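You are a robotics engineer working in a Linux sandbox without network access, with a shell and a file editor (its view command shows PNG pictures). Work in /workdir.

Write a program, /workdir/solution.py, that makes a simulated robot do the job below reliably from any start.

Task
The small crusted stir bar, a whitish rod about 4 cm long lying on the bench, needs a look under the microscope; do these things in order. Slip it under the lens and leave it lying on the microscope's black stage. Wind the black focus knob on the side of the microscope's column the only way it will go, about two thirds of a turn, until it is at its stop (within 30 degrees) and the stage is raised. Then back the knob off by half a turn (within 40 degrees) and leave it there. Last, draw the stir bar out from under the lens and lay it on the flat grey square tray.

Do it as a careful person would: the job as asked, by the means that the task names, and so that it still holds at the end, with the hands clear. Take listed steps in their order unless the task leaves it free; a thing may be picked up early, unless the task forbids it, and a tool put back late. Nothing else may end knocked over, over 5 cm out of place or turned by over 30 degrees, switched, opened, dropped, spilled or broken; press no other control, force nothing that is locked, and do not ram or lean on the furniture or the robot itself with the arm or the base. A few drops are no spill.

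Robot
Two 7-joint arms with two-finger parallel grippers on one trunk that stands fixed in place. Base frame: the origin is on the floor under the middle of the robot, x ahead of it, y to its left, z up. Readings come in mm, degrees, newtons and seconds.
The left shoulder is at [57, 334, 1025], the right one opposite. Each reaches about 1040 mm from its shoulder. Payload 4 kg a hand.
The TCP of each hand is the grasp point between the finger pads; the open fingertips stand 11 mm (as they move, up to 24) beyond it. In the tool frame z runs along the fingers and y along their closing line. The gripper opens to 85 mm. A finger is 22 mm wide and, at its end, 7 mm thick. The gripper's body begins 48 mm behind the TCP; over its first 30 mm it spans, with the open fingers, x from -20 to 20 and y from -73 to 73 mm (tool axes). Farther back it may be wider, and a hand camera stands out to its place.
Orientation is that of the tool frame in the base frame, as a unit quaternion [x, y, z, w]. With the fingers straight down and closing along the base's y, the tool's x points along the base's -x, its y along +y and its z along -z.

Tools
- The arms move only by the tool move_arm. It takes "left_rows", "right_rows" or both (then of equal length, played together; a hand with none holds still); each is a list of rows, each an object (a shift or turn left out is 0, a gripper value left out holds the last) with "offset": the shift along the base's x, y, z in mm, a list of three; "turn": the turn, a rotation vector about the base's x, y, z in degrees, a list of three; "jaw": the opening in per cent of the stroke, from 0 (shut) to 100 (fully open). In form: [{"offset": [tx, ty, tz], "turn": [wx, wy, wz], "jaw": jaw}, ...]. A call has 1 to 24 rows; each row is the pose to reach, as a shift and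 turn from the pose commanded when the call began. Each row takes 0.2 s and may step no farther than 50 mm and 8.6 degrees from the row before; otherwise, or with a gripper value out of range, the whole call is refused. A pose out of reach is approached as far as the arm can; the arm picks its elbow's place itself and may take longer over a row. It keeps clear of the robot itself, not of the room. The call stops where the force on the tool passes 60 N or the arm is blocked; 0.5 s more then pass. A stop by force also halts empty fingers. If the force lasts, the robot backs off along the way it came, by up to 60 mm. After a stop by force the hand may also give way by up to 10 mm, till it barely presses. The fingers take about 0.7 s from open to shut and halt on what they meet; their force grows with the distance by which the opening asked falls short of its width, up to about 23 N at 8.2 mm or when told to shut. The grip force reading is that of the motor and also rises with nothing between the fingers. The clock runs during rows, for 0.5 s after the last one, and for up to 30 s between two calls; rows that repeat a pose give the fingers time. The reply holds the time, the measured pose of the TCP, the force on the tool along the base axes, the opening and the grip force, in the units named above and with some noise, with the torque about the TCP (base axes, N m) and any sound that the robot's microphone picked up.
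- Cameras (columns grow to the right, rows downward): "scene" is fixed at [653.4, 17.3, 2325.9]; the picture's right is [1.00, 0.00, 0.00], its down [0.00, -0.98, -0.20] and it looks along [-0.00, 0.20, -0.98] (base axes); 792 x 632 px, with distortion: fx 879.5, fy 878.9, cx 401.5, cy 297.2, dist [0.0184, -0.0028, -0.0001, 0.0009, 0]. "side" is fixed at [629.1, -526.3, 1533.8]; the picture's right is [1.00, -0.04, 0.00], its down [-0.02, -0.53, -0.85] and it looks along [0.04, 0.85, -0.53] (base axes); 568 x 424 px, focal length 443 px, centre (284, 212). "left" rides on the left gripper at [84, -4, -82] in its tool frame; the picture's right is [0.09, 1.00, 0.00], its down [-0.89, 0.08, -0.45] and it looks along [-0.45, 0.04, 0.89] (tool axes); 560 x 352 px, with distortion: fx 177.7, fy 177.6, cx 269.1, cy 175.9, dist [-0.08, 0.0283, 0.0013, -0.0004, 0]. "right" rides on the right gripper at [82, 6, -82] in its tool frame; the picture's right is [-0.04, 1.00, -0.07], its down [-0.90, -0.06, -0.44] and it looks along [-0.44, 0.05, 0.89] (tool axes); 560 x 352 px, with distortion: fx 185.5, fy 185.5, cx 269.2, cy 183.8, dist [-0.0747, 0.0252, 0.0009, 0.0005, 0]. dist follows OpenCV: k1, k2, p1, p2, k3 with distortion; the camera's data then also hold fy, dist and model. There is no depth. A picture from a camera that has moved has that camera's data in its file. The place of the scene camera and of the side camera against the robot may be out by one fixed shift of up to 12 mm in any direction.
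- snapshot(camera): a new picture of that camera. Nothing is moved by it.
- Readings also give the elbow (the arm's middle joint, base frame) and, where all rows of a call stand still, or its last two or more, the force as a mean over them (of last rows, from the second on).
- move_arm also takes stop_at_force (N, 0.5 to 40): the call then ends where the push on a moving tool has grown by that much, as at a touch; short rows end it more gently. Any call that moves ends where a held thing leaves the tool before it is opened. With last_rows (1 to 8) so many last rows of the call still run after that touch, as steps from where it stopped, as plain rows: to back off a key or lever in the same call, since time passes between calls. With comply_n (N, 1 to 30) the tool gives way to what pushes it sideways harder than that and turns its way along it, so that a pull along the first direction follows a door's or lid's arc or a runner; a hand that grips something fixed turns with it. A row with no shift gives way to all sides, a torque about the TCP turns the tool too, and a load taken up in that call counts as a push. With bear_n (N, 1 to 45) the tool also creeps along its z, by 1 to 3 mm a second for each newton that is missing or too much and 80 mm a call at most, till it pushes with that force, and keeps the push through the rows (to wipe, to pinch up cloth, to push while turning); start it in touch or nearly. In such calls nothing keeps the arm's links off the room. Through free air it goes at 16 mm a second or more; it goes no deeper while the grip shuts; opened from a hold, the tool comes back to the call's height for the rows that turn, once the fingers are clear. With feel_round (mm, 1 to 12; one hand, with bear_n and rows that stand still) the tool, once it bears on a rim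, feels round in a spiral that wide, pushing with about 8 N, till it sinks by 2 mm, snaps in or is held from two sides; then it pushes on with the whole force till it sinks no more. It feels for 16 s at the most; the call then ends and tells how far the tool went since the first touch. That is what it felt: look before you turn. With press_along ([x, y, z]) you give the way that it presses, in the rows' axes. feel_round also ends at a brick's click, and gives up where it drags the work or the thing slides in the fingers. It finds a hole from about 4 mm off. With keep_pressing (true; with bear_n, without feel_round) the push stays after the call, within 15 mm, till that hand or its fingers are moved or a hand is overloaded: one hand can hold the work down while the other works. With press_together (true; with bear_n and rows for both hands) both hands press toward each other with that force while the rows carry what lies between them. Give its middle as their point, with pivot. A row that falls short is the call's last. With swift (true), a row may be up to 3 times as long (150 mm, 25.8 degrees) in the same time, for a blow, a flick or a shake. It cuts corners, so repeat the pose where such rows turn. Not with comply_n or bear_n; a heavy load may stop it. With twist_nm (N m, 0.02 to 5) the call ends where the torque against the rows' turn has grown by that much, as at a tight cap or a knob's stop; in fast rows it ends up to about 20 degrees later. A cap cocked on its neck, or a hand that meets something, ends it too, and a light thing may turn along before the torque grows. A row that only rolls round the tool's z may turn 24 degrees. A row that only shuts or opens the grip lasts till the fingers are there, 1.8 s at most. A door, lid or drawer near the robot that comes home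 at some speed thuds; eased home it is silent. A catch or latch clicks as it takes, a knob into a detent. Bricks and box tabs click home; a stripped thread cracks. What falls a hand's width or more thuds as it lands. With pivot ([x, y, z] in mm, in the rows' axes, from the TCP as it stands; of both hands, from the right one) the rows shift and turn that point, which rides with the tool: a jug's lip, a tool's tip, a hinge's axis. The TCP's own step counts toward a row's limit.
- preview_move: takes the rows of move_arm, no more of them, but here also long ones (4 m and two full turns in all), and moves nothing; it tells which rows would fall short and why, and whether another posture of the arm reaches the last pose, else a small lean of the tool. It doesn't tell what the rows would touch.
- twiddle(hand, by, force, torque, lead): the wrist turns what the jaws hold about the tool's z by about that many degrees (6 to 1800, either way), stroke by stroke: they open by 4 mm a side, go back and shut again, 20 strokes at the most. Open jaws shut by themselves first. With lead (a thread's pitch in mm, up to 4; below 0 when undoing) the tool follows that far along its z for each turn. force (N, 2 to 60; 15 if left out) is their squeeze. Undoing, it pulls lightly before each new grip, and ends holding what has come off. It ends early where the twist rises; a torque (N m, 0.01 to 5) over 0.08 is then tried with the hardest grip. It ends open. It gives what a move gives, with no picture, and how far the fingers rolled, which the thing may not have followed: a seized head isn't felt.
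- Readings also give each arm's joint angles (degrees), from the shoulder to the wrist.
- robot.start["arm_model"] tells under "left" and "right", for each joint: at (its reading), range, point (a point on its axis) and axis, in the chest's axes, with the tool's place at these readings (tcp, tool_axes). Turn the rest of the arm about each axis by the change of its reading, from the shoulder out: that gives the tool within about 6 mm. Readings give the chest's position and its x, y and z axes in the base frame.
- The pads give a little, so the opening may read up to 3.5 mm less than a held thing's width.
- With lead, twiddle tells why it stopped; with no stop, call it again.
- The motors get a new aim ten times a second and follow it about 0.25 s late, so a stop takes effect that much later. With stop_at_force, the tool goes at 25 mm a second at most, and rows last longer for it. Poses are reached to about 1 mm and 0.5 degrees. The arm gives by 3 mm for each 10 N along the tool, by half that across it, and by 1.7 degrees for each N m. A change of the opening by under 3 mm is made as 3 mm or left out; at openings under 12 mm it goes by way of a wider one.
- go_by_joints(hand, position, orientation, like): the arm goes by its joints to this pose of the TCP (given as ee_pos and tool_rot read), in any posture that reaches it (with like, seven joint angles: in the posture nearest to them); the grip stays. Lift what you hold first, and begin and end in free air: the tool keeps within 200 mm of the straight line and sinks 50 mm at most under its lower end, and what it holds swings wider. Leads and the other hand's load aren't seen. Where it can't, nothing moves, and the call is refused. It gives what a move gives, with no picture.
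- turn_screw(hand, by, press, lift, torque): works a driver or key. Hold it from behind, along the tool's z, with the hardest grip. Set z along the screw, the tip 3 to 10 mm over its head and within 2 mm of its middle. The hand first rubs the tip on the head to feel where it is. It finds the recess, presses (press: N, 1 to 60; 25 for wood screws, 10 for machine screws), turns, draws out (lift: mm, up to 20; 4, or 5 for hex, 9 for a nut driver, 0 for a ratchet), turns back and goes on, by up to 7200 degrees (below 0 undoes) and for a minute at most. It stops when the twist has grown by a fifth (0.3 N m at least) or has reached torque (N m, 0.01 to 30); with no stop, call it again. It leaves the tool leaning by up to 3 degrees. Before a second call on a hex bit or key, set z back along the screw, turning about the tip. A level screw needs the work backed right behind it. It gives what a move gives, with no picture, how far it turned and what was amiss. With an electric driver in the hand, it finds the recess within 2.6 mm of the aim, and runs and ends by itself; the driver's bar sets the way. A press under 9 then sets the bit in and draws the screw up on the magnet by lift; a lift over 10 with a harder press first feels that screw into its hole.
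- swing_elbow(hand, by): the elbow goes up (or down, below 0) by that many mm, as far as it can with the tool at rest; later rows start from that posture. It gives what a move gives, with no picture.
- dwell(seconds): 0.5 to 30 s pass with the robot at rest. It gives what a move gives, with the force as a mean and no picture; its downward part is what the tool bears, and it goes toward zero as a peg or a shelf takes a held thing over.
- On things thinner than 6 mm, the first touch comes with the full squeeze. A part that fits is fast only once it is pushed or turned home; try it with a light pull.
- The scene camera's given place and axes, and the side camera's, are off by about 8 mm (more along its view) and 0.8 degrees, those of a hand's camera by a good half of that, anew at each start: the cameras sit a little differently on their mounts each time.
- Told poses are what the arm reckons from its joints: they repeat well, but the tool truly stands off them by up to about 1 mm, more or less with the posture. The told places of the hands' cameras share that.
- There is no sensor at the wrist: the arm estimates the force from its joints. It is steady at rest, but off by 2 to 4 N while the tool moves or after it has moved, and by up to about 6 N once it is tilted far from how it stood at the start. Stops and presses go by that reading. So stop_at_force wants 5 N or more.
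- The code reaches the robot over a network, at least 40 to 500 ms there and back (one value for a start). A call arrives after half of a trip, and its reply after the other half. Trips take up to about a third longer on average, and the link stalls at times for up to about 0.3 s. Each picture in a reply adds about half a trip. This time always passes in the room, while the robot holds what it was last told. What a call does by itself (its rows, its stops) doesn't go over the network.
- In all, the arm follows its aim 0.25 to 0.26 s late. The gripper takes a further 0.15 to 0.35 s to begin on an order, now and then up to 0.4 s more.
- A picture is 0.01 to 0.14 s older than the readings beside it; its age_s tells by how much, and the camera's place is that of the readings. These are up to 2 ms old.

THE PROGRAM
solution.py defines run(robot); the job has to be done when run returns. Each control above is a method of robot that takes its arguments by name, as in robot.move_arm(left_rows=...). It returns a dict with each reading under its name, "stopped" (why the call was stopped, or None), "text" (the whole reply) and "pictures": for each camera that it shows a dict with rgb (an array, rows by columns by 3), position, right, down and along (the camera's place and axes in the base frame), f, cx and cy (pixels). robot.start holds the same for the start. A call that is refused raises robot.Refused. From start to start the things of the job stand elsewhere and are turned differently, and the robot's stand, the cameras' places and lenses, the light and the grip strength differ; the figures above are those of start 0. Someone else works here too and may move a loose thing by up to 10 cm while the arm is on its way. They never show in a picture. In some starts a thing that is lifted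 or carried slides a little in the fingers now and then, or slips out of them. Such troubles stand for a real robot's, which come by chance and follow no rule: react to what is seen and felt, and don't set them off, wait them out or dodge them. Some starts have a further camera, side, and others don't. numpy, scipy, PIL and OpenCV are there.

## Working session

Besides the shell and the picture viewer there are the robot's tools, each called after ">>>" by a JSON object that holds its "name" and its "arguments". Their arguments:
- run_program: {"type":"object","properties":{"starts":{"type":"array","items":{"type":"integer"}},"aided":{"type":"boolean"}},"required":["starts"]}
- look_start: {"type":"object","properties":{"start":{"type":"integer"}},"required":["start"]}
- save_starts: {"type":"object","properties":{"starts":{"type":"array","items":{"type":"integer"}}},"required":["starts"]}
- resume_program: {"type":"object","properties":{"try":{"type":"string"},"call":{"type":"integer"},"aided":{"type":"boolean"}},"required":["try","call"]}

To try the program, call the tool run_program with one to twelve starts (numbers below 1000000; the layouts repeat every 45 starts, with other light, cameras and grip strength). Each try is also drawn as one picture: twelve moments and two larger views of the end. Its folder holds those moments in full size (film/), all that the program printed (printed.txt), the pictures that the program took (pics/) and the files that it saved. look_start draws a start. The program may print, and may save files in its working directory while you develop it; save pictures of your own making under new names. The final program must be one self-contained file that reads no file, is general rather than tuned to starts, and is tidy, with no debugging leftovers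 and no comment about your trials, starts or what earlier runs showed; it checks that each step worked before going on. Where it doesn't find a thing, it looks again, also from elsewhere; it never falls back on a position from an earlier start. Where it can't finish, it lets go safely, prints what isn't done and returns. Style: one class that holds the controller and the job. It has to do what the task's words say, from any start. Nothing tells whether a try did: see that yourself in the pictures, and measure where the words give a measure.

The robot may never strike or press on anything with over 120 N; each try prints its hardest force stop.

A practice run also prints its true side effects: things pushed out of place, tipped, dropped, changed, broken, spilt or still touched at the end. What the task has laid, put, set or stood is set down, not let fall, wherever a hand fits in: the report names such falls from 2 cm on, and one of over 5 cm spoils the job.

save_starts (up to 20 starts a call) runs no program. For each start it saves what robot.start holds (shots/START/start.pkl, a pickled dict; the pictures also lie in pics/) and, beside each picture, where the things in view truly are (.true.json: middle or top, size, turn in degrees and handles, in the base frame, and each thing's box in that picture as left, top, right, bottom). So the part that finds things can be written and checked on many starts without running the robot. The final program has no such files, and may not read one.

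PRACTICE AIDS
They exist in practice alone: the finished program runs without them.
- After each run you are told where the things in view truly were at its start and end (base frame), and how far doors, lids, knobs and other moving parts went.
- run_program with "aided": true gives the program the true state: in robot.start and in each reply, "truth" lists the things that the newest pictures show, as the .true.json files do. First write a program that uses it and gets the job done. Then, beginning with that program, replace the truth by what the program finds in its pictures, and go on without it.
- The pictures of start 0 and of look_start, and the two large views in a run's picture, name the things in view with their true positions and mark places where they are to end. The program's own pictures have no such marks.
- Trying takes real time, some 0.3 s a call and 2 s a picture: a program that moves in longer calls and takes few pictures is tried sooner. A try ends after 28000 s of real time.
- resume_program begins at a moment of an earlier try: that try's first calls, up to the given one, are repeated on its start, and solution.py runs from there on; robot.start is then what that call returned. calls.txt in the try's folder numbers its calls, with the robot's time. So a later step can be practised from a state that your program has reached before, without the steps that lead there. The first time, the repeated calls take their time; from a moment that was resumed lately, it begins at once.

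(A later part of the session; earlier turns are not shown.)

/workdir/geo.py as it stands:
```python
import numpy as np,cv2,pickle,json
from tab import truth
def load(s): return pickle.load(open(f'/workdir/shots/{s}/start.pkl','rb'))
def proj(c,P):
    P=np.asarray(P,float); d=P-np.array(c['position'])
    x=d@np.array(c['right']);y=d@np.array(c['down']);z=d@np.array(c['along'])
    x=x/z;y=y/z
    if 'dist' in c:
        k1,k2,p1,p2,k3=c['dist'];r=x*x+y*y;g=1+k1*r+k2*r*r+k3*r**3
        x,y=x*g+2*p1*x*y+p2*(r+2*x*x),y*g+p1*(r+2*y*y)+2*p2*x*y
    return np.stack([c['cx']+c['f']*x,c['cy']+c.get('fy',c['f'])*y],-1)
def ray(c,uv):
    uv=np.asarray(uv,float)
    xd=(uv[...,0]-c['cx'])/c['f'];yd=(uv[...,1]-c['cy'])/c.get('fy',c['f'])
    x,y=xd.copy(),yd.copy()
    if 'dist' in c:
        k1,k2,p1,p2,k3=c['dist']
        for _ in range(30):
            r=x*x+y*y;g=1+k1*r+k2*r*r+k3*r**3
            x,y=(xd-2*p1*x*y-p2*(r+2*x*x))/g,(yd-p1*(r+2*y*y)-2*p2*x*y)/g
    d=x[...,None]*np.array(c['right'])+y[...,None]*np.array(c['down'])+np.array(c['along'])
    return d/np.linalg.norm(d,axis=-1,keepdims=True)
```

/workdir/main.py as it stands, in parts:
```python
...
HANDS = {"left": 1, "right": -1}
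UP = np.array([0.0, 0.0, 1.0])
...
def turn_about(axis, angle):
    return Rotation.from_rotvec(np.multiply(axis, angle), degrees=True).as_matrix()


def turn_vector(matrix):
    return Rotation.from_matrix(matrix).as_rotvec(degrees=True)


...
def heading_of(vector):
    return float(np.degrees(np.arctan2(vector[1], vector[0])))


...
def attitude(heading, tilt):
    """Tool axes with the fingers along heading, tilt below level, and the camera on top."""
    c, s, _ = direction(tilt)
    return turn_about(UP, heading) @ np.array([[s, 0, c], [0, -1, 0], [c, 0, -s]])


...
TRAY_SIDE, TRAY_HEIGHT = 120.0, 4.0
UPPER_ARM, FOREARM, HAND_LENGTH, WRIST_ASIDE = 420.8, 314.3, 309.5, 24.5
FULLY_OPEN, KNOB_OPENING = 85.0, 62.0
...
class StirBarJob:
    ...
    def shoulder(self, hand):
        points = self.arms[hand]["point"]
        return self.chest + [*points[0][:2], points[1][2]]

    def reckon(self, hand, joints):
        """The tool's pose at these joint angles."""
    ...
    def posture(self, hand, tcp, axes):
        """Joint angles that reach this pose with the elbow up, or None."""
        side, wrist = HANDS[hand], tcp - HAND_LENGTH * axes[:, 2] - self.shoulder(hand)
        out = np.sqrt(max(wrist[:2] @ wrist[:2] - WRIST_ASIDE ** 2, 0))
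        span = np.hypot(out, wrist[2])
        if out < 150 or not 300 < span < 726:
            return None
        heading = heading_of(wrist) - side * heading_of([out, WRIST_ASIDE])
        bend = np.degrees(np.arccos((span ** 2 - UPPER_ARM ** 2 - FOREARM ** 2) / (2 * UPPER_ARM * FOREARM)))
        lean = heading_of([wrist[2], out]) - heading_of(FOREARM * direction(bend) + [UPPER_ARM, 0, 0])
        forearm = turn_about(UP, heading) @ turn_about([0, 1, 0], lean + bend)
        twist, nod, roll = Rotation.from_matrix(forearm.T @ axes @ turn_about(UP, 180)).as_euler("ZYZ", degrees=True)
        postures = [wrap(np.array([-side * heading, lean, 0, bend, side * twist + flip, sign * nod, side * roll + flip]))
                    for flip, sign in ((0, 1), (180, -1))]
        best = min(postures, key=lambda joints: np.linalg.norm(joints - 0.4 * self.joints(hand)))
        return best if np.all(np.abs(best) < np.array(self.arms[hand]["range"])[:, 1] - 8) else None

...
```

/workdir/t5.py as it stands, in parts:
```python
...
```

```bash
    def room(self, tcp, axes, opening):
        """How far the hand is from the microscope and above the bench at this pose."""
        cloud = self.local(self.hand_cloud(tcp, axes, opening))
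        return np.array([gap(cloud, MICROSCOPE.values()), cloud[:, 2].min() + STAGE_HEIGHT])

    def is_free(self, hand, route):
        """Whether the hand keeps clear of the microscope and the bench along these postures."""
        if self.scope is None:
            return True
        postures = np.vstack([np.linspace(a, b, 9) for a, b in zip(route, route[1:])])
        rooms = np.array([self.room(*self.reckon(hand, joints), self.opening(hand)) for joints in postures])
        return np.all(rooms.min(0) > np.min([rooms[0], rooms[-1], [35, 110]], axis=0) - 6)

    def travel(self, hand, tcp, axes):
        """Go by the joints through free air, with the arm raised midway as far as need be."""
        self.withdraw(hand)
        start, goal = self.joints(hand), self.posture(hand, tcp, axes)
        if goal is None:
            raise RuntimeError(f"a pose is out of the {hand} arm's reach")
        if np.abs(goal - start).max() < 1:
            return
        for lift in (0, 5, 12, 20, 30):
            legs = max(int(np.abs(goal - start)[:6].max() / 55) + 1, 3 if lift else 1)
            route = np.linspace(start, goal, legs + 1)
            route[1:-1, 1] -= lift
            if self.is_free(hand, route):
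                break
        else:
            raise RuntimeError(f"the {hand} arm has no free way")
        poses = [self.reckon(hand, joints) for joints in route[1:-1]] + [(tcp, axes)]
        for (place, turned), joints in zip(poses, route[1:]):
            if self.call("go_by_joints", hand=hand, position=place.tolist(), like=joints.tolist(),
                         orientation=Rotation.from_matrix(turned).as_quat().tolist()):
                raise RuntimeError(f"the {hand} arm was held up")

    def park(self, hands=HANDS):
        """Take the arms out to their sides, clear of the work and of the cameras' view."""
        for hand in sorted(hands, key=lambda hand: -len(self.way_back[hand])):
            heading = 65 * HANDS[hand]
            tcp = self.shoulder(hand) + 340 * direction(heading) + 130 * UP
            if np.linalg.norm(self.pose(hand)[0] - tcp) > 5:
                self.travel(hand, tcp, attitude(heading, 75))

    # ------------------------------------------------------------ looking

    def point(self, local):
        """A point of the microscope's frame in the base frame."""
        return self.scope[:3] + turn_about(UP, self.scope[3]) @ local

    def local(self, points):
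        return (points - self.scope[:3]) @ turn_about(UP, self.scope[3])

    def on_bench(self, point):
        return np.array([point[0], point[1], self.scope[2] - STAGE_HEIGHT])

    def is_on_stage(self, point):
        return gap(self.local(point[None]), [MICROSCOPE["stage"]]) < 10

    def inset(self, points):
        """How far points lie behind the bench's front edge."""
        return points @ self.edge[0] - self.edge[1]

    def look(self, camera):
        """A new picture, with the robot's own parts marked as not clear."""
        if camera in HANDS:
            self.call("dwell", seconds=0.5)
        self.call("snapshot", camera=camera)
        view = dict(self.readings["pictures"][camera], mount=self.mounts[camera])
        view["colour"] = neutral_colours(view["rgb"])
        view["grey"] = view["colour"].mean(2)
        clear = np.pad(np.ones(view["grey"][1:-1, 1:-1].shape, np.float32), 1)
        for hand in [camera] if camera in HANDS else HANDS:
            tcp, axes = self.pose(hand)
            parts = [part @ axes.T + tcp for part in hand_parts(self.opening(hand))]
            if hand == camera:
                parts = parts[:11]
                view.update(tool=(tcp, axes), opening=0 if self.way_back[hand] else self.opening(hand))
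            else:
                joints = [self.shoulder(hand), self.readings[f"{hand}_elbow"], tcp - HAND_LENGTH * axes[:, 2]]
                cubes = [box(*[(-48, 48)] * 3) + joint for joint in joints]
                parts += [np.vstack(cubes[:2]), np.vstack(cubes[1:])]
            for part in parts:
                cv2.fillConvexPoly(clear, cv2.convexHull(project(view, part).astype(np.int32)), 0)
        view["clear"] = cv2.erode(clear, np.ones((7, 7)))
        return view

    def spot_microscope(self, view):
        """Take the microscope's pose from one picture; tells whether it shows there."""
        guesses = guess_microscope(view) + ([] if self.scope is None else [self.scope])
        fits = [fit_microscope([view], guess, 60, 0, (10, 5, 3, 2, 2)) for guess in guesses]
        pose, share = max(fits, key=lambda fit: fit[1], default=(None, 0))
        if share > 0.5:
            self.scope = pose
        return share > 0.5

    def vantages(self):
        """Pictures of the bench: from the room's cameras first, then from the hands."""
        yield from map(self.look, self.room_cameras)
        for hand, side in HANDS.items():
            for heading in (15 * side, -25 * side):
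                self.travel(hand, self.shoulder(hand) + 520 * direction(heading) + 120 * UP, attitude(heading, 35))
                view = self.look(hand)
                self.park([hand])
                yield view

    def survey(self, hand):
        """Fix the microscope's pose and the mount of the hand's camera from several views."""
        self.withdraw(hand)
        self.set_jaws(hand, FULLY_OPEN)
        views = []
        for back, height, swing, tilt, roll in ((260, 60, 0, 28, 0), (200, 50, -15, 25, 50), (200, 20, 0, 5, 0),
                                                (200, 50, 15, 25, -60)):
            heading = heading_of(self.scope[:3] - self.shoulder(hand))
            axes = attitude(heading - swing, tilt) @ turn_about(UP, roll)
            self.travel(hand, self.scope[:3] - back * direction(heading) + height * UP, axes)
            views.append(self.look(hand))
            if len(views) == 1 and not self.spot_microscope(views[0]):
                raise RuntimeError(f"the {hand} hand doesn't see the microscope")
        self.scope, share = fit_microscope(views, self.scope, 20, 4, (10, 7, 4, 2, 2))
        return share > 0.55

    def refit(self, hand):
        """Check from close by that the microscope stands where it is thought to."""
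        view = self.look(hand)
        pose, share = fit_microscope([view], self.scope, 3, 0, (8, 4, 2, 2))
        if share > 0.5:
            self.scope = pose
        elif not self.spot_microscope(view):
            self.park()
            self.spot_microscope(self.look("scene"))
            raise RuntimeError("the microscope isn't where it was")

    def get_bearings(self):
        self.park()
        if not any(map(self.spot_microscope, self.vantages())):
            raise RuntimeError("the microscope is nowhere to be seen")
        before = self.point([0, -300, 0])
        self.hand = min(HANDS, key=lambda hand: np.linalg.norm(before - self.shoulder(hand)) - 50 * HANDS[hand])
        self.attempt(lambda: self.survey(self.hand))
        self.park()
        for view in map(self.look, self.room_cameras):
            if fit_microscope([view], self.scope, 0, 10, (20, 12, 6, 3, 2, 2))[1] < 0.5:
                view["mount"][:] = 0
            self.edge = self.edge or find_bench_edge(view, self.on_bench(self.scope))
        self.edge = self.edge or (direction(heading_of(self.scope)), 300.0)
        self.take_overview()

    def is_in_work_area(self, point):
        return -15 < self.inset(point) < self.inset(self.scope[:3]) + 150

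    def spot_tray(self, view):
        """Take the tray's pose from one picture; tells whether it shows there."""
        for _, middle, heading in find_trays(view, self.point([0, -250, TRAY_HEIGHT - STAGE_HEIGHT]), MAP_HALF, 3.0):
            if self.is_in_work_area(middle):
                self.tray = middle, heading
                return True
        return False

    def take_overview(self):
        self.park()
        self.overview = self.look("scene")
        if not self.spot_tray(self.overview) and not any(map(self.spot_tray, self.vantages())):
            raise RuntimeError("the tray is nowhere to be seen")

    def map_clutter(self, views):
        """Work out how high the things on the bench may stand, going by these new pictures."""
        middle = self.point([0, -250, -STAGE_HEIGHT])
        cells = middle + grid(MAP_HALF, MAP_STEP)
        standing = self.inset(cells) > 0
        if self.bar:
            standing &= (np.abs((cells - self.bar[0]) @ turn_about(UP, self.bar[1])) > [30, 15, 60]).any(2)
        ring = np.abs((cells - self.tray[0]) @ turn_about(UP, self.tray[1])).max(2)
        standing &= ring > TRAY_SIDE / 2 + 8
        heights = np.where(np.abs(ring - TRAY_SIDE / 2) < 4, 7.0, -np.inf)
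        for low, high in itertools.pairwise((2, 10, 20, 35, 55, 85, 130, 200)):
            sights = [find_clutter(view, cells + low * UP) for view in views]
            standing &= np.all([taken | ~seen for taken, seen in sights], axis=0)
            standing &= np.any([seen for _, seen in sights], axis=0) | find_clutter(self.overview, cells + low * UP)[0]
            heights[standing] = high
        self.clutter = middle, heights

    def spot_bar(self, view, near, half):
        """The bar's foot and heading as a picture shows them on the level of near, or None."""
        bars = find_bars(view, near + BAR_WIDTH / 2 * UP, half, 1.0)
        return (bars[0][1] - BAR_WIDTH / 2 * UP, bars[0][2]) if bars and bars[0][0] > 0.75 else None

    def inspect(self, place):
        """Look for the bar from above this place; two views tell how high it lies."""
        hand, views, lines = self.hand, [], []
        for aside in (-55, 55):
            heading = heading_of(place - self.shoulder(hand))
            poses = [(self.on_bench(place) + turn_about(UP, heading) @ [-back, aside, 200], attitude(heading, tilt))
                     for back in (80, 140, 200, 280) for tilt in (60, 45, 30, 80)]
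            pose = next((pose for pose in poses if self.posture(hand, *pose) is not None
                         and self.room(*pose, FULLY_OPEN)[0] > 30), None)
            if pose is None:
                return False
            self.travel(hand, *pose)
            self.set_jaws(hand, FULLY_OPEN)
            views.append(self.look(hand))
            bar = self.spot_bar(views[-1], place, 60 if lines else 160)
            if bar is None:
                return False
            place, eye = bar[0], camera_pose(views[-1])[0] - BAR_WIDTH / 2 * UP
            lines.append((place, (eye - place) / (eye - place)[2]))
        apart, slant = np.subtract(*lines)
        height = -apart @ slant / (slant @ slant)
        self.bar = np.mean([foot + way * height * (height > 8) for foot, way in lines], axis=0), bar[1]
        self.map_clutter(views + [self.look("scene")])
        return True

    def inspect_stage(self):
        """Look for the bar on the stage, from in front of it."""
        hand = self.hand
        heading = self.choose_heading(self.scope[:3], (False, LOW_TILT))
        self.travel(hand, *self.approach(self.scope[:3], heading, (False, LOW_TILT))[0])
        self.set_jaws(hand, FULLY_OPEN)
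        self.refit(hand)
        bar = self.spot_bar(self.look(hand), self.scope[:3], 85)
        self.bar = bar if bar and self.is_on_stage(bar[0]) else None
        return self.bar is not None

    def likely_places(self):
        """Where the bar may be: where it last was, where the room's cameras show one, or anywhere."""
        if self.last_seen is not None:
            if np.linalg.norm(self.local(self.last_seen)[:2]) < 110:
                yield self.scope[:3]
            yield self.on_bench(self.last_seen)
        self.take_overview()
        middle = self.point([0, -250, BAR_WIDTH / 2 - STAGE_HEIGHT])
        for view in [self.look(camera) for camera in self.room_cameras]:
            places = [place for _, place, _ in find_bars(view, middle, MAP_HALF, 2.0) if self.is_in_work_area(place)]
            yield from map(self.on_bench, places[:2])
        yield self.scope[:3]
        for x, y in ((0, -220), (-220, -150), (-170, -400), (100, -380), (-350, -330), (220, -130), (-200, 50)):
            yield self.point([x, y, -STAGE_HEIGHT])

    def find_bar(self):
        for place in self.likely_places():
            if self.inspect_stage() if self.is_on_stage(place) else self.inspect(place):
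                return
        raise RuntimeError("the stir bar is nowhere to be seen")

    # ------------------------------------------------------------ handling the bar

    def approach(self, foot, heading, grip):
        """The tool's poses on its way to hold the bar at foot: far off, for a look, and just above."""
        by_ends, tilt = grip
        axes, ahead, slope = attitude(heading, tilt), direction(heading), np.tan(np.radians(tilt))
        lead = (min(3.5 * slope, 22) - 3.5 / slope) / 2
        corner = axes @ [-11, 0, fingertip(BAR_LENGTH if by_ends else BAR_WIDTH)]
        tcp = foot - (lead if by_ends else max(lead, 4)) * ahead - corner
        way = ((110, 25), (42, 9), (0, 4.5)) if self.is_on_stage(foot) else ((20, 115), (10, 35), (0, 10))
        return [(tcp - back * ahead + height * UP, axes) for back, height in way]

    def awkwardness(self, foot, heading, grip):
        """A cost of holding the bar so, for strained joints and things in the way; inf if impossible."""
        opening, poses = (BAR_LENGTH if grip[0] else BAR_WIDTH) + 16, self.approach(foot, heading, grip)
        postures = [self.posture(self.hand, *pose) for pose in poses]
        if any(joints is None for joints in postures):
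            return np.inf
        cloud = self.hand_cloud(*poses[2], opening)
        cloud[:, 2] += foot[2] - cloud[:, 2].min()
        rooms = [self.room(*pose, wide)[0] for pose, wide in zip(poses, (FULLY_OPEN, opening, opening))]
        rooms.append(gap(self.local(cloud), [body for name, body in MICROSCOPE.items() if name != "stage"]))
        if rooms[0] < 10 or min(rooms) < 2.5:
            return np.inf
        strain = max((np.abs(np.abs(joints[3:]) - [75, 0, 0, 0]) - [50, 110, 85, 110]).clip(0).sum() for joints in postures)
        middle, heights = self.clutter
        cells = ((cloud - middle + MAP_HALF) / MAP_STEP).round().astype(int).clip(0, len(heights) - 1)
        hits = np.sum(cloud[:, 2] < middle[2] + heights[cells[:, 1], cells[:, 0]])
        return strain / 8 + 3 * np.sqrt(hits) + (not self.is_on_stage(foot)) * max(12 - min(rooms), 0) / 3

    def choose_heading(self, foot, grip):
        """The easiest heading of the hand for laying the bar at foot."""
        straight = heading_of(foot - self.shoulder(self.hand))
        front = self.scope[3] + 90 if self.is_on_stage(foot) else straight
        cost, heading = min((self.awkwardness(foot, heading, grip) + (wrap(heading - straight) / 60) ** 2
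                             + (wrap(heading - front) / 35) ** 2, heading) for heading in front + np.arange(-90, 91, 5))
        if cost == np.inf:
            raise RuntimeError("there is no way to lay the stir bar there")
        return heading

    def choose_grip(self, for_lens):
        """The easiest heading and grip for taking the bar; only a low hand fits under the lens."""
        foot, along = self.bar
        options = []
        for quarter, tilt, skew in itertools.product(range(4), (LOW_TILT, 45, 60, 75, 89), (0, -8, 8)):
            heading, grip = along + 90 * quarter + skew, (quarter % 2 == 1, tilt)
            cost = self.awkwardness(foot, heading, grip) + (6 + abs(skew)) * grip[0] + abs(skew) / 5
            options.append((cost + (tilt != LOW_TILT) * (2.5 if for_lens else 0.2), heading, grip))
        cost, heading, grip = min(options)
        if cost == np.inf:
            self.bar = None
            raise RuntimeError("there is no way to take hold of the stir bar")
        return heading, grip

    def touch_down(self, floor):
        """Lower the hand until it feels the surface at about this height, and ease off."""
        hand = self.hand
        for _ in range(3):
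            tcp, axes = self.pose(hand)
            height = self.hand_cloud(tcp, axes, self.opening(hand))[:, 2].min() - floor
            felt = self.move(hand, tcp - (height + 10) * UP, axes, step=0.8, stop_at_force=6)
            if felt and height - (tcp - self.pose(hand)[0])[2] < 6:
                return
        raise RuntimeError("the fingers felt no surface where it should be")

    def pick(self, for_lens):
        """Take the bar up from where it lies."""
        hand, (heading, grip) = self.hand, self.choose_grip(for_lens)
        (foot, along), self.bar, width = self.bar, None, BAR_LENGTH if grip[0] else BAR_WIDTH
        self.last_seen, poses = foot, self.approach(foot, heading, grip)
        self.travel(hand, *poses[0])
        self.set_jaws(hand, width + 16)
        self.enter(hand, *poses[1])
        seen = self.spot_bar(self.look(hand), foot, 45)
        if seen is None or np.linalg.norm(seen[0] - foot) > 9 or abs(wrap(seen[1] - along, 180)) > 12:
            raise RuntimeError("the stir bar isn't where it was")
        self.enter(hand, *self.approach(seen[0], heading + wrap(seen[1] - along, 180), grip)[2])
        self.way_back[hand].append(self.pose(hand))
        self.touch_down(foot[2])
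        tcp, axes = self.pose(hand)
        self.move(hand, tcp + 0.8 * UP - (fingertip(width) - fingertip(width + 16)) * axes[2, 2] * -UP, axes)
        self.set_jaws(hand, 0)
        if abs(self.opening(hand) - width) > 3.5:
            self.set_jaws(hand, width + 16)
            raise RuntimeError("the fingers missed the stir bar")
        self.grip = grip
        self.withdraw(hand)

    def lay(self, foot, heading):
        """Set the held bar down at foot, let go, and see where it lies."""
        hand, poses = self.hand, self.approach(foot, heading, self.grip)
        self.enter(hand, *poses[1])
        self.enter(hand, *poses[2])
        self.way_back[hand].append(self.pose(hand))
        self.touch_down(foot[2])
        tcp, axes = self.pose(hand)
        self.move(hand, tcp + 0.6 * UP, axes)
        self.grip, self.last_seen = None, foot
        self.set_jaws(hand, self.opening(hand) + 18)
        self.withdraw(hand, keep=1)
        self.bar = self.spot_bar(self.look(hand), foot, 45)
        self.withdraw(hand)

    def carry(self, foot):
        """Bring the held bar to the start of its way down to foot; gives the hand's heading."""
        heading = self.choose_heading(foot, self.grip)
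        self.travel(self.hand, *self.approach(foot, heading, self.grip)[0])
        return heading

    def put_down(self):
        """Lay the bar, if held, on a free spot of the bench where a low hand can take it."""
        if self.grip is None:
            return
        here, shoulder, options = self.pose(self.hand)[0], self.shoulder(self.hand), []
        for bearing, distance, aside in itertools.product(range(-70, 41, 5), (600, 650, 700, 760), (-25, 0, 25)):
            foot, along = self.on_bench(shoulder + distance * direction(bearing * HANDS[self.hand])), bearing * HANDS[self.hand] + aside
            if self.inset(foot) > 70 and np.linalg.norm(foot - self.tray[0]) > TRAY_SIDE:
                cost = self.awkwardness(foot, along, (False, LOW_TILT)) + np.linalg.norm(foot - here) / 400 + abs(aside) / 50
                for heading in (along - 90, along + 90) if self.grip[0] else (along,):
                    options.append((cost + self.awkwardness(foot, heading, self.grip), heading, *foot))
        cost, heading, *foot = min(options, default=(np.inf, None))
        if cost == np.inf:
            raise RuntimeError("there is no free spot for the stir bar")
        self.travel(self.hand, *self.approach(np.array(foot), heading, self.grip)[0])
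        self.lay(np.array(foot), heading)

    def fetch(self, for_lens, is_there):
        """Get the bar into the hand, unless it is found to lie where it is wanted."""
        if self.grip is None:
            if self.bar is None:
                self.find_bar()
            if not is_there():
                self.pick(for_lens)
        return self.grip is not None

    def put_under_lens(self):
        def is_there():
            return self.bar is not None and np.linalg.norm(self.local(self.bar[0])) < 8

        def advance():
            if self.fetch(True, is_there) and self.grip[1] == LOW_TILT:
                heading = self.carry(self.scope[:3])
                self.refit(self.hand)
                self.lay(self.scope[:3], heading)
            self.put_down()
            return is_there()

        self.attempt(advance)

    def put_on_tray(self):
        def see_tray():
            if not any(map(self.spot_tray, map(self.look, [self.hand] + self.room_cameras))):
                self.travel(self.hand, *self.approach(self.scope[:3], self.scope[3] + 90, (False, LOW_TILT))[0])
                if not any(map(self.spot_tray, map(self.look, self.room_cameras))):
                    self.take_overview()

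        def is_there():
            if self.bar is None or self.is_on_stage(self.bar[0]):
                return False
            see_tray()
            return np.linalg.norm(self.bar[0] - self.tray[0]) < (TRAY_SIDE - BAR_LENGTH) / 2 - 10

        def advance():
            if self.fetch(False, is_there):
                foot = self.tray[0]
                heading = self.carry(foot)
                above = self.pose(self.hand)[0]
                see_tray()
                if np.linalg.norm(self.tray[0] - foot) + np.linalg.norm(self.pose(self.hand)[0] - above) > 20:
                    raise RuntimeError("the tray isn't where it was")
                self.lay(self.tray[0], heading)
            return is_there()

        self.take_overview()
        self.bar = None
        self.map_clutter([self.overview])
        self.attempt(advance)

    # ------------------------------------------------------------ the focus knob

    def knob_pose(self, turn, back=0.0):
        """The right tool's pose that pinches the knob's rim aslant, turned about the knob's axis."""
        c, s, _ = direction(self.slant)
        axes = turn_about(UP, self.scope[3]) @ turn_about([-1, 0, 0], turn) @ [[s, 0, -c], [c, 0, s], [0, -1, 0]]
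        return self.point(KNOB) - axes @ [-6, 0, fingertip(KNOB_WIDTH) - 6 + back], axes

    def plan_strokes(self):
        """Choose the slant at which the hand can turn farthest about the knob's axis."""
        bodies = [body for name, body in MICROSCOPE.items() if name not in ("knob", "stem")] + [RAISED_STAGE]

        def fits(turn):
            pose = self.knob_pose(turn)
            return self.posture("right", *pose) is not None and all(
                gap(self.local(self.hand_cloud(*pose, opening)), bodies) > 3 for opening in (KNOB_WIDTH, KNOB_OPENING))

        options = []
        for self.slant in range(16, 61, 3):
            runs = [list(run) for good, run in itertools.groupby(range(-16, 50, 4), fits) if good]
            options += [(run[-1] - run[0] - self.slant / 2, self.slant, run[0], run[-1]) for run in runs if len(run) > 3]
        if not options:
            raise RuntimeError("the focus knob is out of reach")
        _, self.slant, *self.sweep = max(options)

    def reach_knob(self):
        """Bring the open right hand round the knob."""
        if len(self.way_back["right"]) == 2:
            return
        self.park(["left"])
        if not self.survey("right"):
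            raise RuntimeError("the right hand doesn't see the microscope well")
        self.plan_strokes()
        self.turn = np.mean(self.sweep)
        self.travel("right", *self.knob_pose(self.turn, 130))
        self.set_jaws("right", KNOB_OPENING)
        self.enter("right", *self.knob_pose(self.turn, 45))
        self.refit("right")
        self.enter("right", *self.knob_pose(self.turn))

    def pointer(self):
        return read_pointer(self.look("right"), self.scope[:3], turn_about(UP, self.scope[3]))

    def stroke(self, angle):
        """Pinch the knob, turn it by up to this angle and let go; gives what was tried and what it made."""
        low, high = self.sweep
        angle = np.clip(angle, low - high, high - low)
        begin, axis = (low + high - angle) / 2, -direction(self.scope[3])
        self.set_jaws("right", KNOB_OPENING)
        turns = np.linspace(self.turn, begin, int(abs(begin - self.turn) / 5) + 2)
        if self.follow("right", [self.knob_pose(turn) for turn in turns[1:]]):
            raise RuntimeError("the right hand was held up at the knob")
        self.turn, before = begin, self.pointer()
        self.set_jaws("right", 0)
        if abs(self.opening("right") - KNOB_WIDTH) > 6:
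            raise RuntimeError("the fingers missed the knob")
        (tcp, axes), knob = self.pose("right"), self.point(KNOB)
        turns = [turn_about(axis, part) for part in np.linspace(0, angle, int(abs(angle) / 3) + 3)[1:]]
        self.follow("right", [(knob + turn @ (tcp - knob), turn @ axes) for turn in turns], twist_nm=0.7)
        made = turn_vector(self.pose("right")[1] @ axes.T) @ axis
        self.turn += made
        self.set_jaws("right", KNOB_OPENING)
        after = self.pointer()
        return angle, made if None in (before, after) else wrap(after - before)

    def work_knob(self, next_angle):
        """Turn the knob stroke by stroke for as long as next_angle asks for one."""
        def advance():
            try:
                self.reach_knob()
                for _ in range(40):
                    angle = next_angle()
                    if angle is None:
                        return True
                    tried, made = self.stroke(angle)
                    self.wound, self.stalled = self.wound + made, abs(made) < 0.3 * abs(tried)
                raise RuntimeError("the knob doesn't follow the hand")
            except RuntimeError:
                self.set_jaws("right", KNOB_OPENING)
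                self.withdraw("right")
                raise

        self.attempt(advance)

    def wind_knob(self):
        self.wound, self.stalled = 0.0, False
        self.work_knob(lambda: None if self.stalled else max(KNOB_RANGE - 6 - self.wound, 14))

    def back_knob_off(self):
        goal = self.wound - 180
        self.work_knob(lambda: goal - self.wound if abs(goal - self.wound) > 8 else None)


def run(robot):
    StirBarJob(robot).run()
'''
open('main.py','w').write(s)
EOF
cat > hooks.py <<'EOF'


# ======================= development hooks
import pickle, time, sys, traceback
np.set_printoptions(precision=1, suppress=True, linewidth=220)
_LOG = []; _TRUTH = {}
def _upd(rep):
    tr = rep.get('truth')
    if tr:
        if isinstance(tr, dict): tr = tr.get('things', [])
        for t in tr: _TRUTH[t['name']] = t
def _who():
    names = [f.name for f in traceback.extract_stack() if not f.name.startswith(('_', '<'))]
    names = names[len(names) - 1 - names[::-1].index('run') + 1:] if 'run' in names else names
    return '/'.join(n for n in names if n not in ('attempt', 'advance', 'follow', 'fetch', 'work_knob'))
_call0 = StirBarJob.call
def _call(self, control, **a):
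    try:
        return _call0(self, control, **a)
    finally:
        r = self.readings; _upd(r)
        if control not in ('snapshot', 'dwell'):
            h = a.get('hand') or ('left' if 'left_rows' in a else 'right')
            extra = ''
            if 'like' in a: extra = ' dq %.0f' % np.abs(self.joints(h) - a['like']).max()
            tail = r['text'].split('chest axes')[-1].split('\n', 1)[1:]
            print('  %5.1f %s %s' % (r['t'], h[0], _who()), self.pose(h)[0], 'F', np.array(r[h + '_contact_force']), 'T', np.round(r[h + '_ft_torque'], 2).tolist(), 'w', r[h + '_gripper_width'],
                  'q', self.joints(h).round().astype(int), 'ez %d' % r[h + '_elbow'][2], extra, (r['stopped'] or (tail[0] if tail and 'truth' not in tail[0] else ''))[:110])
StirBarJob.call = _call
_look0 = StirBarJob.look
def _look(self, camera):
    v = _look0(self, camera)
    _LOG.append(dict(tag=_who(), cam=camera, view={k: (x.copy() if isinstance(x, np.ndarray) else x) for k, x in v.items() if k not in ('colour', 'grey', 'clear')},
                     clear=v['clear'].astype(bool), scope=None if self.scope is None else self.scope.copy(), truth=dict(_TRUTH), t=self.readings['t'],
                     state={k: x for k, x in self.readings.items() if k not in ('pictures', 'text', 'truth')}))
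    print('  look', len(_LOG) - 1, camera, _who())
    return v
StirBarJob.look = _look
def _trace(name, show, owner=None):
    f = getattr(owner, name) if owner else globals()[name]
    def _g(*a, **k):
        t0 = time.process_time(); out = f(*a, **k); print('  ' + name, show(a, out), '(%.1fs)' % (time.process_time() - t0)); return out
    if owner: setattr(owner, name, _g)
    else: globals()[name] = _g
_trace('fit_microscope', lambda a, o: f'{len(a[0])} {o[0]} share {o[1]:.2f} mount {a[0][0]["mount"]}')
_trace('find_bars', lambda a, o: [(round(float(b[0]), 2), b[1].round(1).tolist(), round(b[2])) for b in o[:3]])
_trace('find_trays', lambda a, o: [(round(float(b[0]), 2), b[1].round().tolist(), round(b[2])) for b in o[:3]])
_trace('read_pointer', lambda a, o: (o, _TRUTH.get('microscope focus knob', {}).get('now')))
_trace('choose_grip', lambda a, o: o, StirBarJob)
_trace('choose_heading', lambda a, o: o, StirBarJob)
_trace('plan_strokes', lambda a, o: (a[0].slant, a[0].sweep), StirBarJob)
_trace('stroke', lambda a, o: o, StirBarJob)
_MAPS = []
_trace('map_clutter', lambda a, o: (_MAPS.append(a[0].clutter), a[0].bar)[1], StirBarJob)
def run(robot):
    _upd(robot.start)
    try:
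        job = StirBarJob(robot)
        EXPERIMENT(job) if 'EXPERIMENT' in globals() else job.run()
    finally:
        for e in _LOG: e['view']['rgb'] = cv2.imencode('.png', e['view']['rgb'])[1]; e['clear'] = cv2.imencode('.png', e['clear'].astype(np.uint8))[1]
        pickle.dump(dict(log=_LOG, maps=_MAPS), open('log.pkl', 'wb'))
EOF
cat > x1.py <<'EOF'

def finger_edges(view, reach): return np.empty((0, 3)), np.empty((0, 2)), np.empty((0, 2))
def EXPERIMENT(job):
    job.get_bearings()
    job.survey('right' if job.hand=='left' else 'right')
    job.park()
EOF
cat main.py hooks.py x1.py > solution.py; python3 --version; python3 -c "import solution"; df -h . | tail -1
cat > t5.py <<'EOF'
from main import *
from geo import load,truth
import types,time
np.set_printoptions(precision=1,suppress=True,linewidth=200)
def job_for(s):
    st=load(s);t=truth(s);j=StirBarJob(types.SimpleNamespace(start=st))
    j.scope=np.append(t['microscope stage']['top'],t['microscope stage']['yaw']);return j,st,t
if __name__=='__main__':
  for s in range(45):
    j,st,t=job_for(s);t0=time.time();j.plan_strokes()
    p=j.knob_pose(np.mean(j.sweep));q=j.posture('right',*p);r=j.reckon('right',q)
    before = j.point([0, -300, 0])
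    print(s,j.slant,j.sweep,q,r[0]-p[0],turn_vector(r[1]@p[1].T),[round(np.linalg.norm(before-j.shoulder(h))) for h in HANDS],'%.1f'%(time.time()-t0))
EOF
python3 t5.py
```

```text
Python 3.13.15
/dev/vda        252G  1.8G   80G   3% /
0 37 [-12, 16] [  19.8   81.4    0.    23.8 -126.1   22.8   37.2] [-8.5 23.9  0.3] [-0. -0.  0.] [570, 814] 0.2
1 16 [-16, 28] [  -0.    77.5    0.    31.7 -100.6   57.6   16. ] [ 0.2 25.4  0.2] [ 0.  0. -0.] [570, 673] 0.2
2 16 [-16, 28] [  -3.4   79.     0.    29.3 -102.1   53.2   16. ] [ 1.7 25.2  0.3] [-0.  0. -0.] [638, 714] 0.2
3 16 [-16, 28] [   0.1   75.8    0.    37.8 -109.3   49.6   24.4] [ 0.1 25.2  0.2] [-0. -0. -0.] [625, 746] 0.2
4 43 [-16, 12] [  18.9   80.7    0.    28.7 -155.6   22.7   68.5] [-8.  23.7  0.2] [-0. -0. -0.] [615, 818] 0.1
5 16 [-16, 28] [   2.    68.5    0.    54.4 -117.8   51.8   36.3] [-0.7 25.3  0.2] [ 0.  0. -0.] [580, 728] 0.2
6 16 [-16, 28] [ -52.8   57.7    0.    84.4   65.5  -70.1 -129.8] [20.2 15.8 -0.2] [ 0.  0. -0.] [865, 540] 0.2
7 16 [-16, 28] [ -42.5   52.     0.    98.2   56.1  -70.5 -120.1] [17.1 19.1 -0.2] [0. 0. 0.] [783, 556] 0.2
8 19 [-16, 28] [  11.1   77.6    0.    32.9 -108.9   45.    21.9] [-4.8 24.9  0.3] [ 0. -0.  0.] [535, 763] 0.2
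9 34 [-16, 16] [  18.    80.1    0.    28.7 -128.5   28.6   42.2] [-7.8 24.2  0.3] [0. 0. 0.] [567, 804] 0.1
10 16 [-16, 28] [   6.3   79.3    0.    26.8 -103.    47.4   14.8] [-2.6 25.2  0.3] [-0.  0. -0.] [576, 762] 0.2
11 31 [-16, 20] [  19.5   79.8    0.    29.2 -125.3   29.2   37.7] [-8.3 23.9  0.3] [-0. -0. -0.] [546, 815] 0.1
12 25 [-16, 24] [   7.3   80.5    0.    26.8 -114.    34.    25.6] [-3.2 25.1  0.3] [0. 0. 0.] [652, 811] 0.2
13 16 [-16, 28] [ -53.3   51.     0.    98.5   61.9  -72.6 -122.4] [20.5 15.5 -0.3] [0. 0. 0.] [818, 513] 0.2
14 31 [-16, 16] [  11.7   80.4    0.    25.6 -122.7   28.    36.1] [-5.1 24.7  0.2] [ 0. -0. -0.] [640, 820] 0.1
15 16 [-16, 28] [   7.2   75.5    0.    38.7 -113.4   45.5   27.4] [-3.2 25.4  0.3] [-0. -0.  0.] [583, 783] 0.2
16 16 [-16, 28] [   7.9   73.6    0.    42.9 -113.6   48.3   29.1] [-3.4 25.2  0.2] [-0.  0. -0.] [549, 758] 0.2
17 25 [-16, 24] [   5.4   80.2    0.    27.5 -109.9   39.3   22.7] [-2.3 25.1  0.2] [-0.  0.  0.] [632, 769] 0.2
18 16 [-16, 28] [   4.2   76.2    0.    36.3 -107.9   50.    22.7] [-1.6 25.2  0.4] [ 0. -0. -0.] [576, 741] 0.2
19 16 [-16, 28] [   2.6   75.4    0.    39.1 -109.6   50.4   25.2] [-1.1 25.4  0.3] [-0. -0.  0.] [592, 740] 0.2
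20 16 [-16, 28] [   8.7   78.     0.    32.7 -107.9   47.3   21.4] [-3.6 25.1  0.2] [ 0. -0. -0.] [551, 766] 0.2
21 31 [-16, 20] [  15.3   78.4    0.    30.7 -120.4   32.6   33.7] [-6.5 24.4  0.2] [ 0.  0. -0.] [564, 786] 0.1
22 16 [-16, 28] [  -2.8   76.6    0.    35.7 -103.2   57.2   19.9] [ 1.4 25.3  0.2] [-0.  0.  0.] [600, 678] 0.2
23 16 [-16, 28] [   4.8   73.5    0.    42.5 -112.4   49.    28. ] [-2.  25.3  0.1] [ 0.  0. -0.] [576, 751] 0.2
24 16 [-16, 28] [  10.    74.     0.    40.3 -113.3   45.7   27.3] [-4.3 25.   0.3] [-0. -0.  0.] [546, 778] 0.2
25 19 [-16, 28] [  12.7   78.8    0.    29.5 -105.9   45.6   18.3] [-5.6 24.8  0.4] [ 0. -0. -0.] [512, 757] 0.2
26 19 [-16, 28] [  -0.7   77.4    0.    32.8 -106.8   47.3   20.2] [ 0.4 25.4  0.4] [-0. -0. -0.] [645, 742] 0.2
27 19 [-16, 24] [   0.3   79.5    0.    26.9 -101.5   52.1   16.1] [ 0.1 25.3  0.4] [ 0. -0.  0.] [604, 703] 0.2
28 16 [-16, 28] [   5.6   74.9    0.    40.4 -112.4   48.    27.4] [-2.4 25.4  0.3] [-0. -0.  0.] [578, 761] 0.2
29 16 [-16, 28] [  10.5   76.1    0.    37.7 -112.6   45.9   26.6] [-4.5 25.   0.2] [-0.  0.  0.] [543, 780] 0.2
30 16 [-16, 28] [   4.6   79.1    0.    29.5 -104.9   48.6   17.8] [-1.9 25.2  0.2] [-0. -0. -0.] [586, 754] 0.2
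31 19 [-16, 24] [  -0.6   79.9    0.    25.5 -102.9   47.1   16.2] [ 0.4 25.2  0.3] [-0.  0. -0.] [648, 744] 0.2
32 16 [-16, 28] [   3.4   68.8    0.    53.4 -117.6   51.2   35.6] [-1.3 25.2  0.2] [ 0. -0.  0.] [570, 733] 0.2
33 16 [-16, 28] [ -42.7   53.2    0.    96.1   55.7  -69.6 -120.7] [17.3 19.1 -0.2] [ 0. -0.  0.] [801, 568] 0.2
34 16 [-16, 28] [  -0.4   73.8    0.    41.2 -106.8   54.8   24. ] [ 0.4 25.4  0.2] [-0. -0. -0.] [585, 697] 0.2
35 16 [-16, 28] [   1.1   74.5    0.    37.8 -106.4   51.8   21.6] [-0.3 25.3  0.2] [-0.  0.  0.] [592, 722] 0.2
36 16 [-16, 28] [   8.7   78.7    0.    28.3 -103.6   48.1   15.8] [-3.6 25.1  0.2] [-0.  0. -0.] [542, 756] 0.2
37 19 [-16, 24] [   6.5   81.4    0.    25.1 -105.6   44.5   18.8] [-2.9 25.3  0.2] [ 0. -0.  0.] [593, 769] 0.2
38 16 [-16, 28] [   4.3   74.     0.    42.  -112.    49.5   27.8] [-1.6 25.1  0.3] [ 0. -0. -0.] [580, 748] 0.2
39 19 [-16, 24] [   9.3   81.1    0.    25.5 -106.7   42.9   19.6] [-3.9 25.   0.3] [-0.  0. -0.] [574, 782] 0.2
40 16 [-16, 28] [  -2.1   69.2    0.    54.  -115.4   54.3   35.1] [ 1.1 25.4  0.2] [-0. -0.  0.] [603, 705] 0.2
41 37 [-16, 16] [  18.8   80.7    0.    26.3 -137.    22.7   49.3] [-7.9 23.9  0.3] [ 0. -0. -0.] [597, 828] 0.1
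42 28 [-16, 24] [  14.1   79.1    0.    29.2 -120.    30.3   31.1] [-6.1 24.6  0.4] [ 0. -0. -0.] [598, 820] 0.1
43 19 [-16, 28] [   5.4   77.9    0.    31.6 -107.5   45.2   20.2] [-2.3 25.3  0.2] [ 0.  0. -0.] [595, 760] 0.2
44 37 [-16, 16] [   7.4   78.1    0.    31.  -120.9   34.    35.8] [-3.2 25.1  0.3] [-0. -0.  0.] [639, 740] 0.1
```

```bash
cd /workdir && python3 - <<'EOF'
s=open('main.py').read()
s=s.replace("UPPER_ARM, FOREARM, HAND_LENGTH, WRIST_ASIDE = 420.8, 314.3, 309.5, 24.5","UPPER_ARM, FOREARM, HAND_LENGTH = 420.8, 314.3, 309.5")
s=s.replace('''        out = np.sqrt(max(wrist[:2] @ wrist[:2] - WRIST_ASIDE ** 2, 0))
        span = np.hypot(out, wrist[2])
''','''        out, span, heading = np.linalg.norm(wrist[:2]), np.linalg.norm(wrist), heading_of(wrist)
''').replace('''        heading = heading_of(wrist) - side * heading_of([out, WRIST_ASIDE])
''','')
open('main.py','w').write(s)
EOF
python3 -c "
from t5 import *
for s in (0,6):
  j,st,t=job_for(s)
  for h in HANDS:
    p=j.shoulder(h)+[500,100,50],attitude(30,40)@turn_about(UP,30);q=j.posture(h,*p);r=j.reckon(h,q);print(q,r[0]-p[0],turn_vector(r[1]@p[1].T))
"
cat main.py hooks.py x1.py > solution.py
```

```text
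[  3.6   4.3   0.  118.6  65.5  27.8 -55.9] [-0.3 -1.2 -0.5] [-0.  0. -0.]
[ -3.6   4.3   0.  118.6 -65.5  27.8  55.9] [0.3 1.2 0.2] [ 0. -0.  0.]
[  3.6   4.3   0.  118.6  65.5  27.8 -55.9] [-0.2 -1.1 -0.2] [ 0. -0. -0.]
[ -3.6   4.3   0.  118.6 -65.5  27.8  55.9] [0.3 1.  0.2] [ 0.  0. -0.]
```

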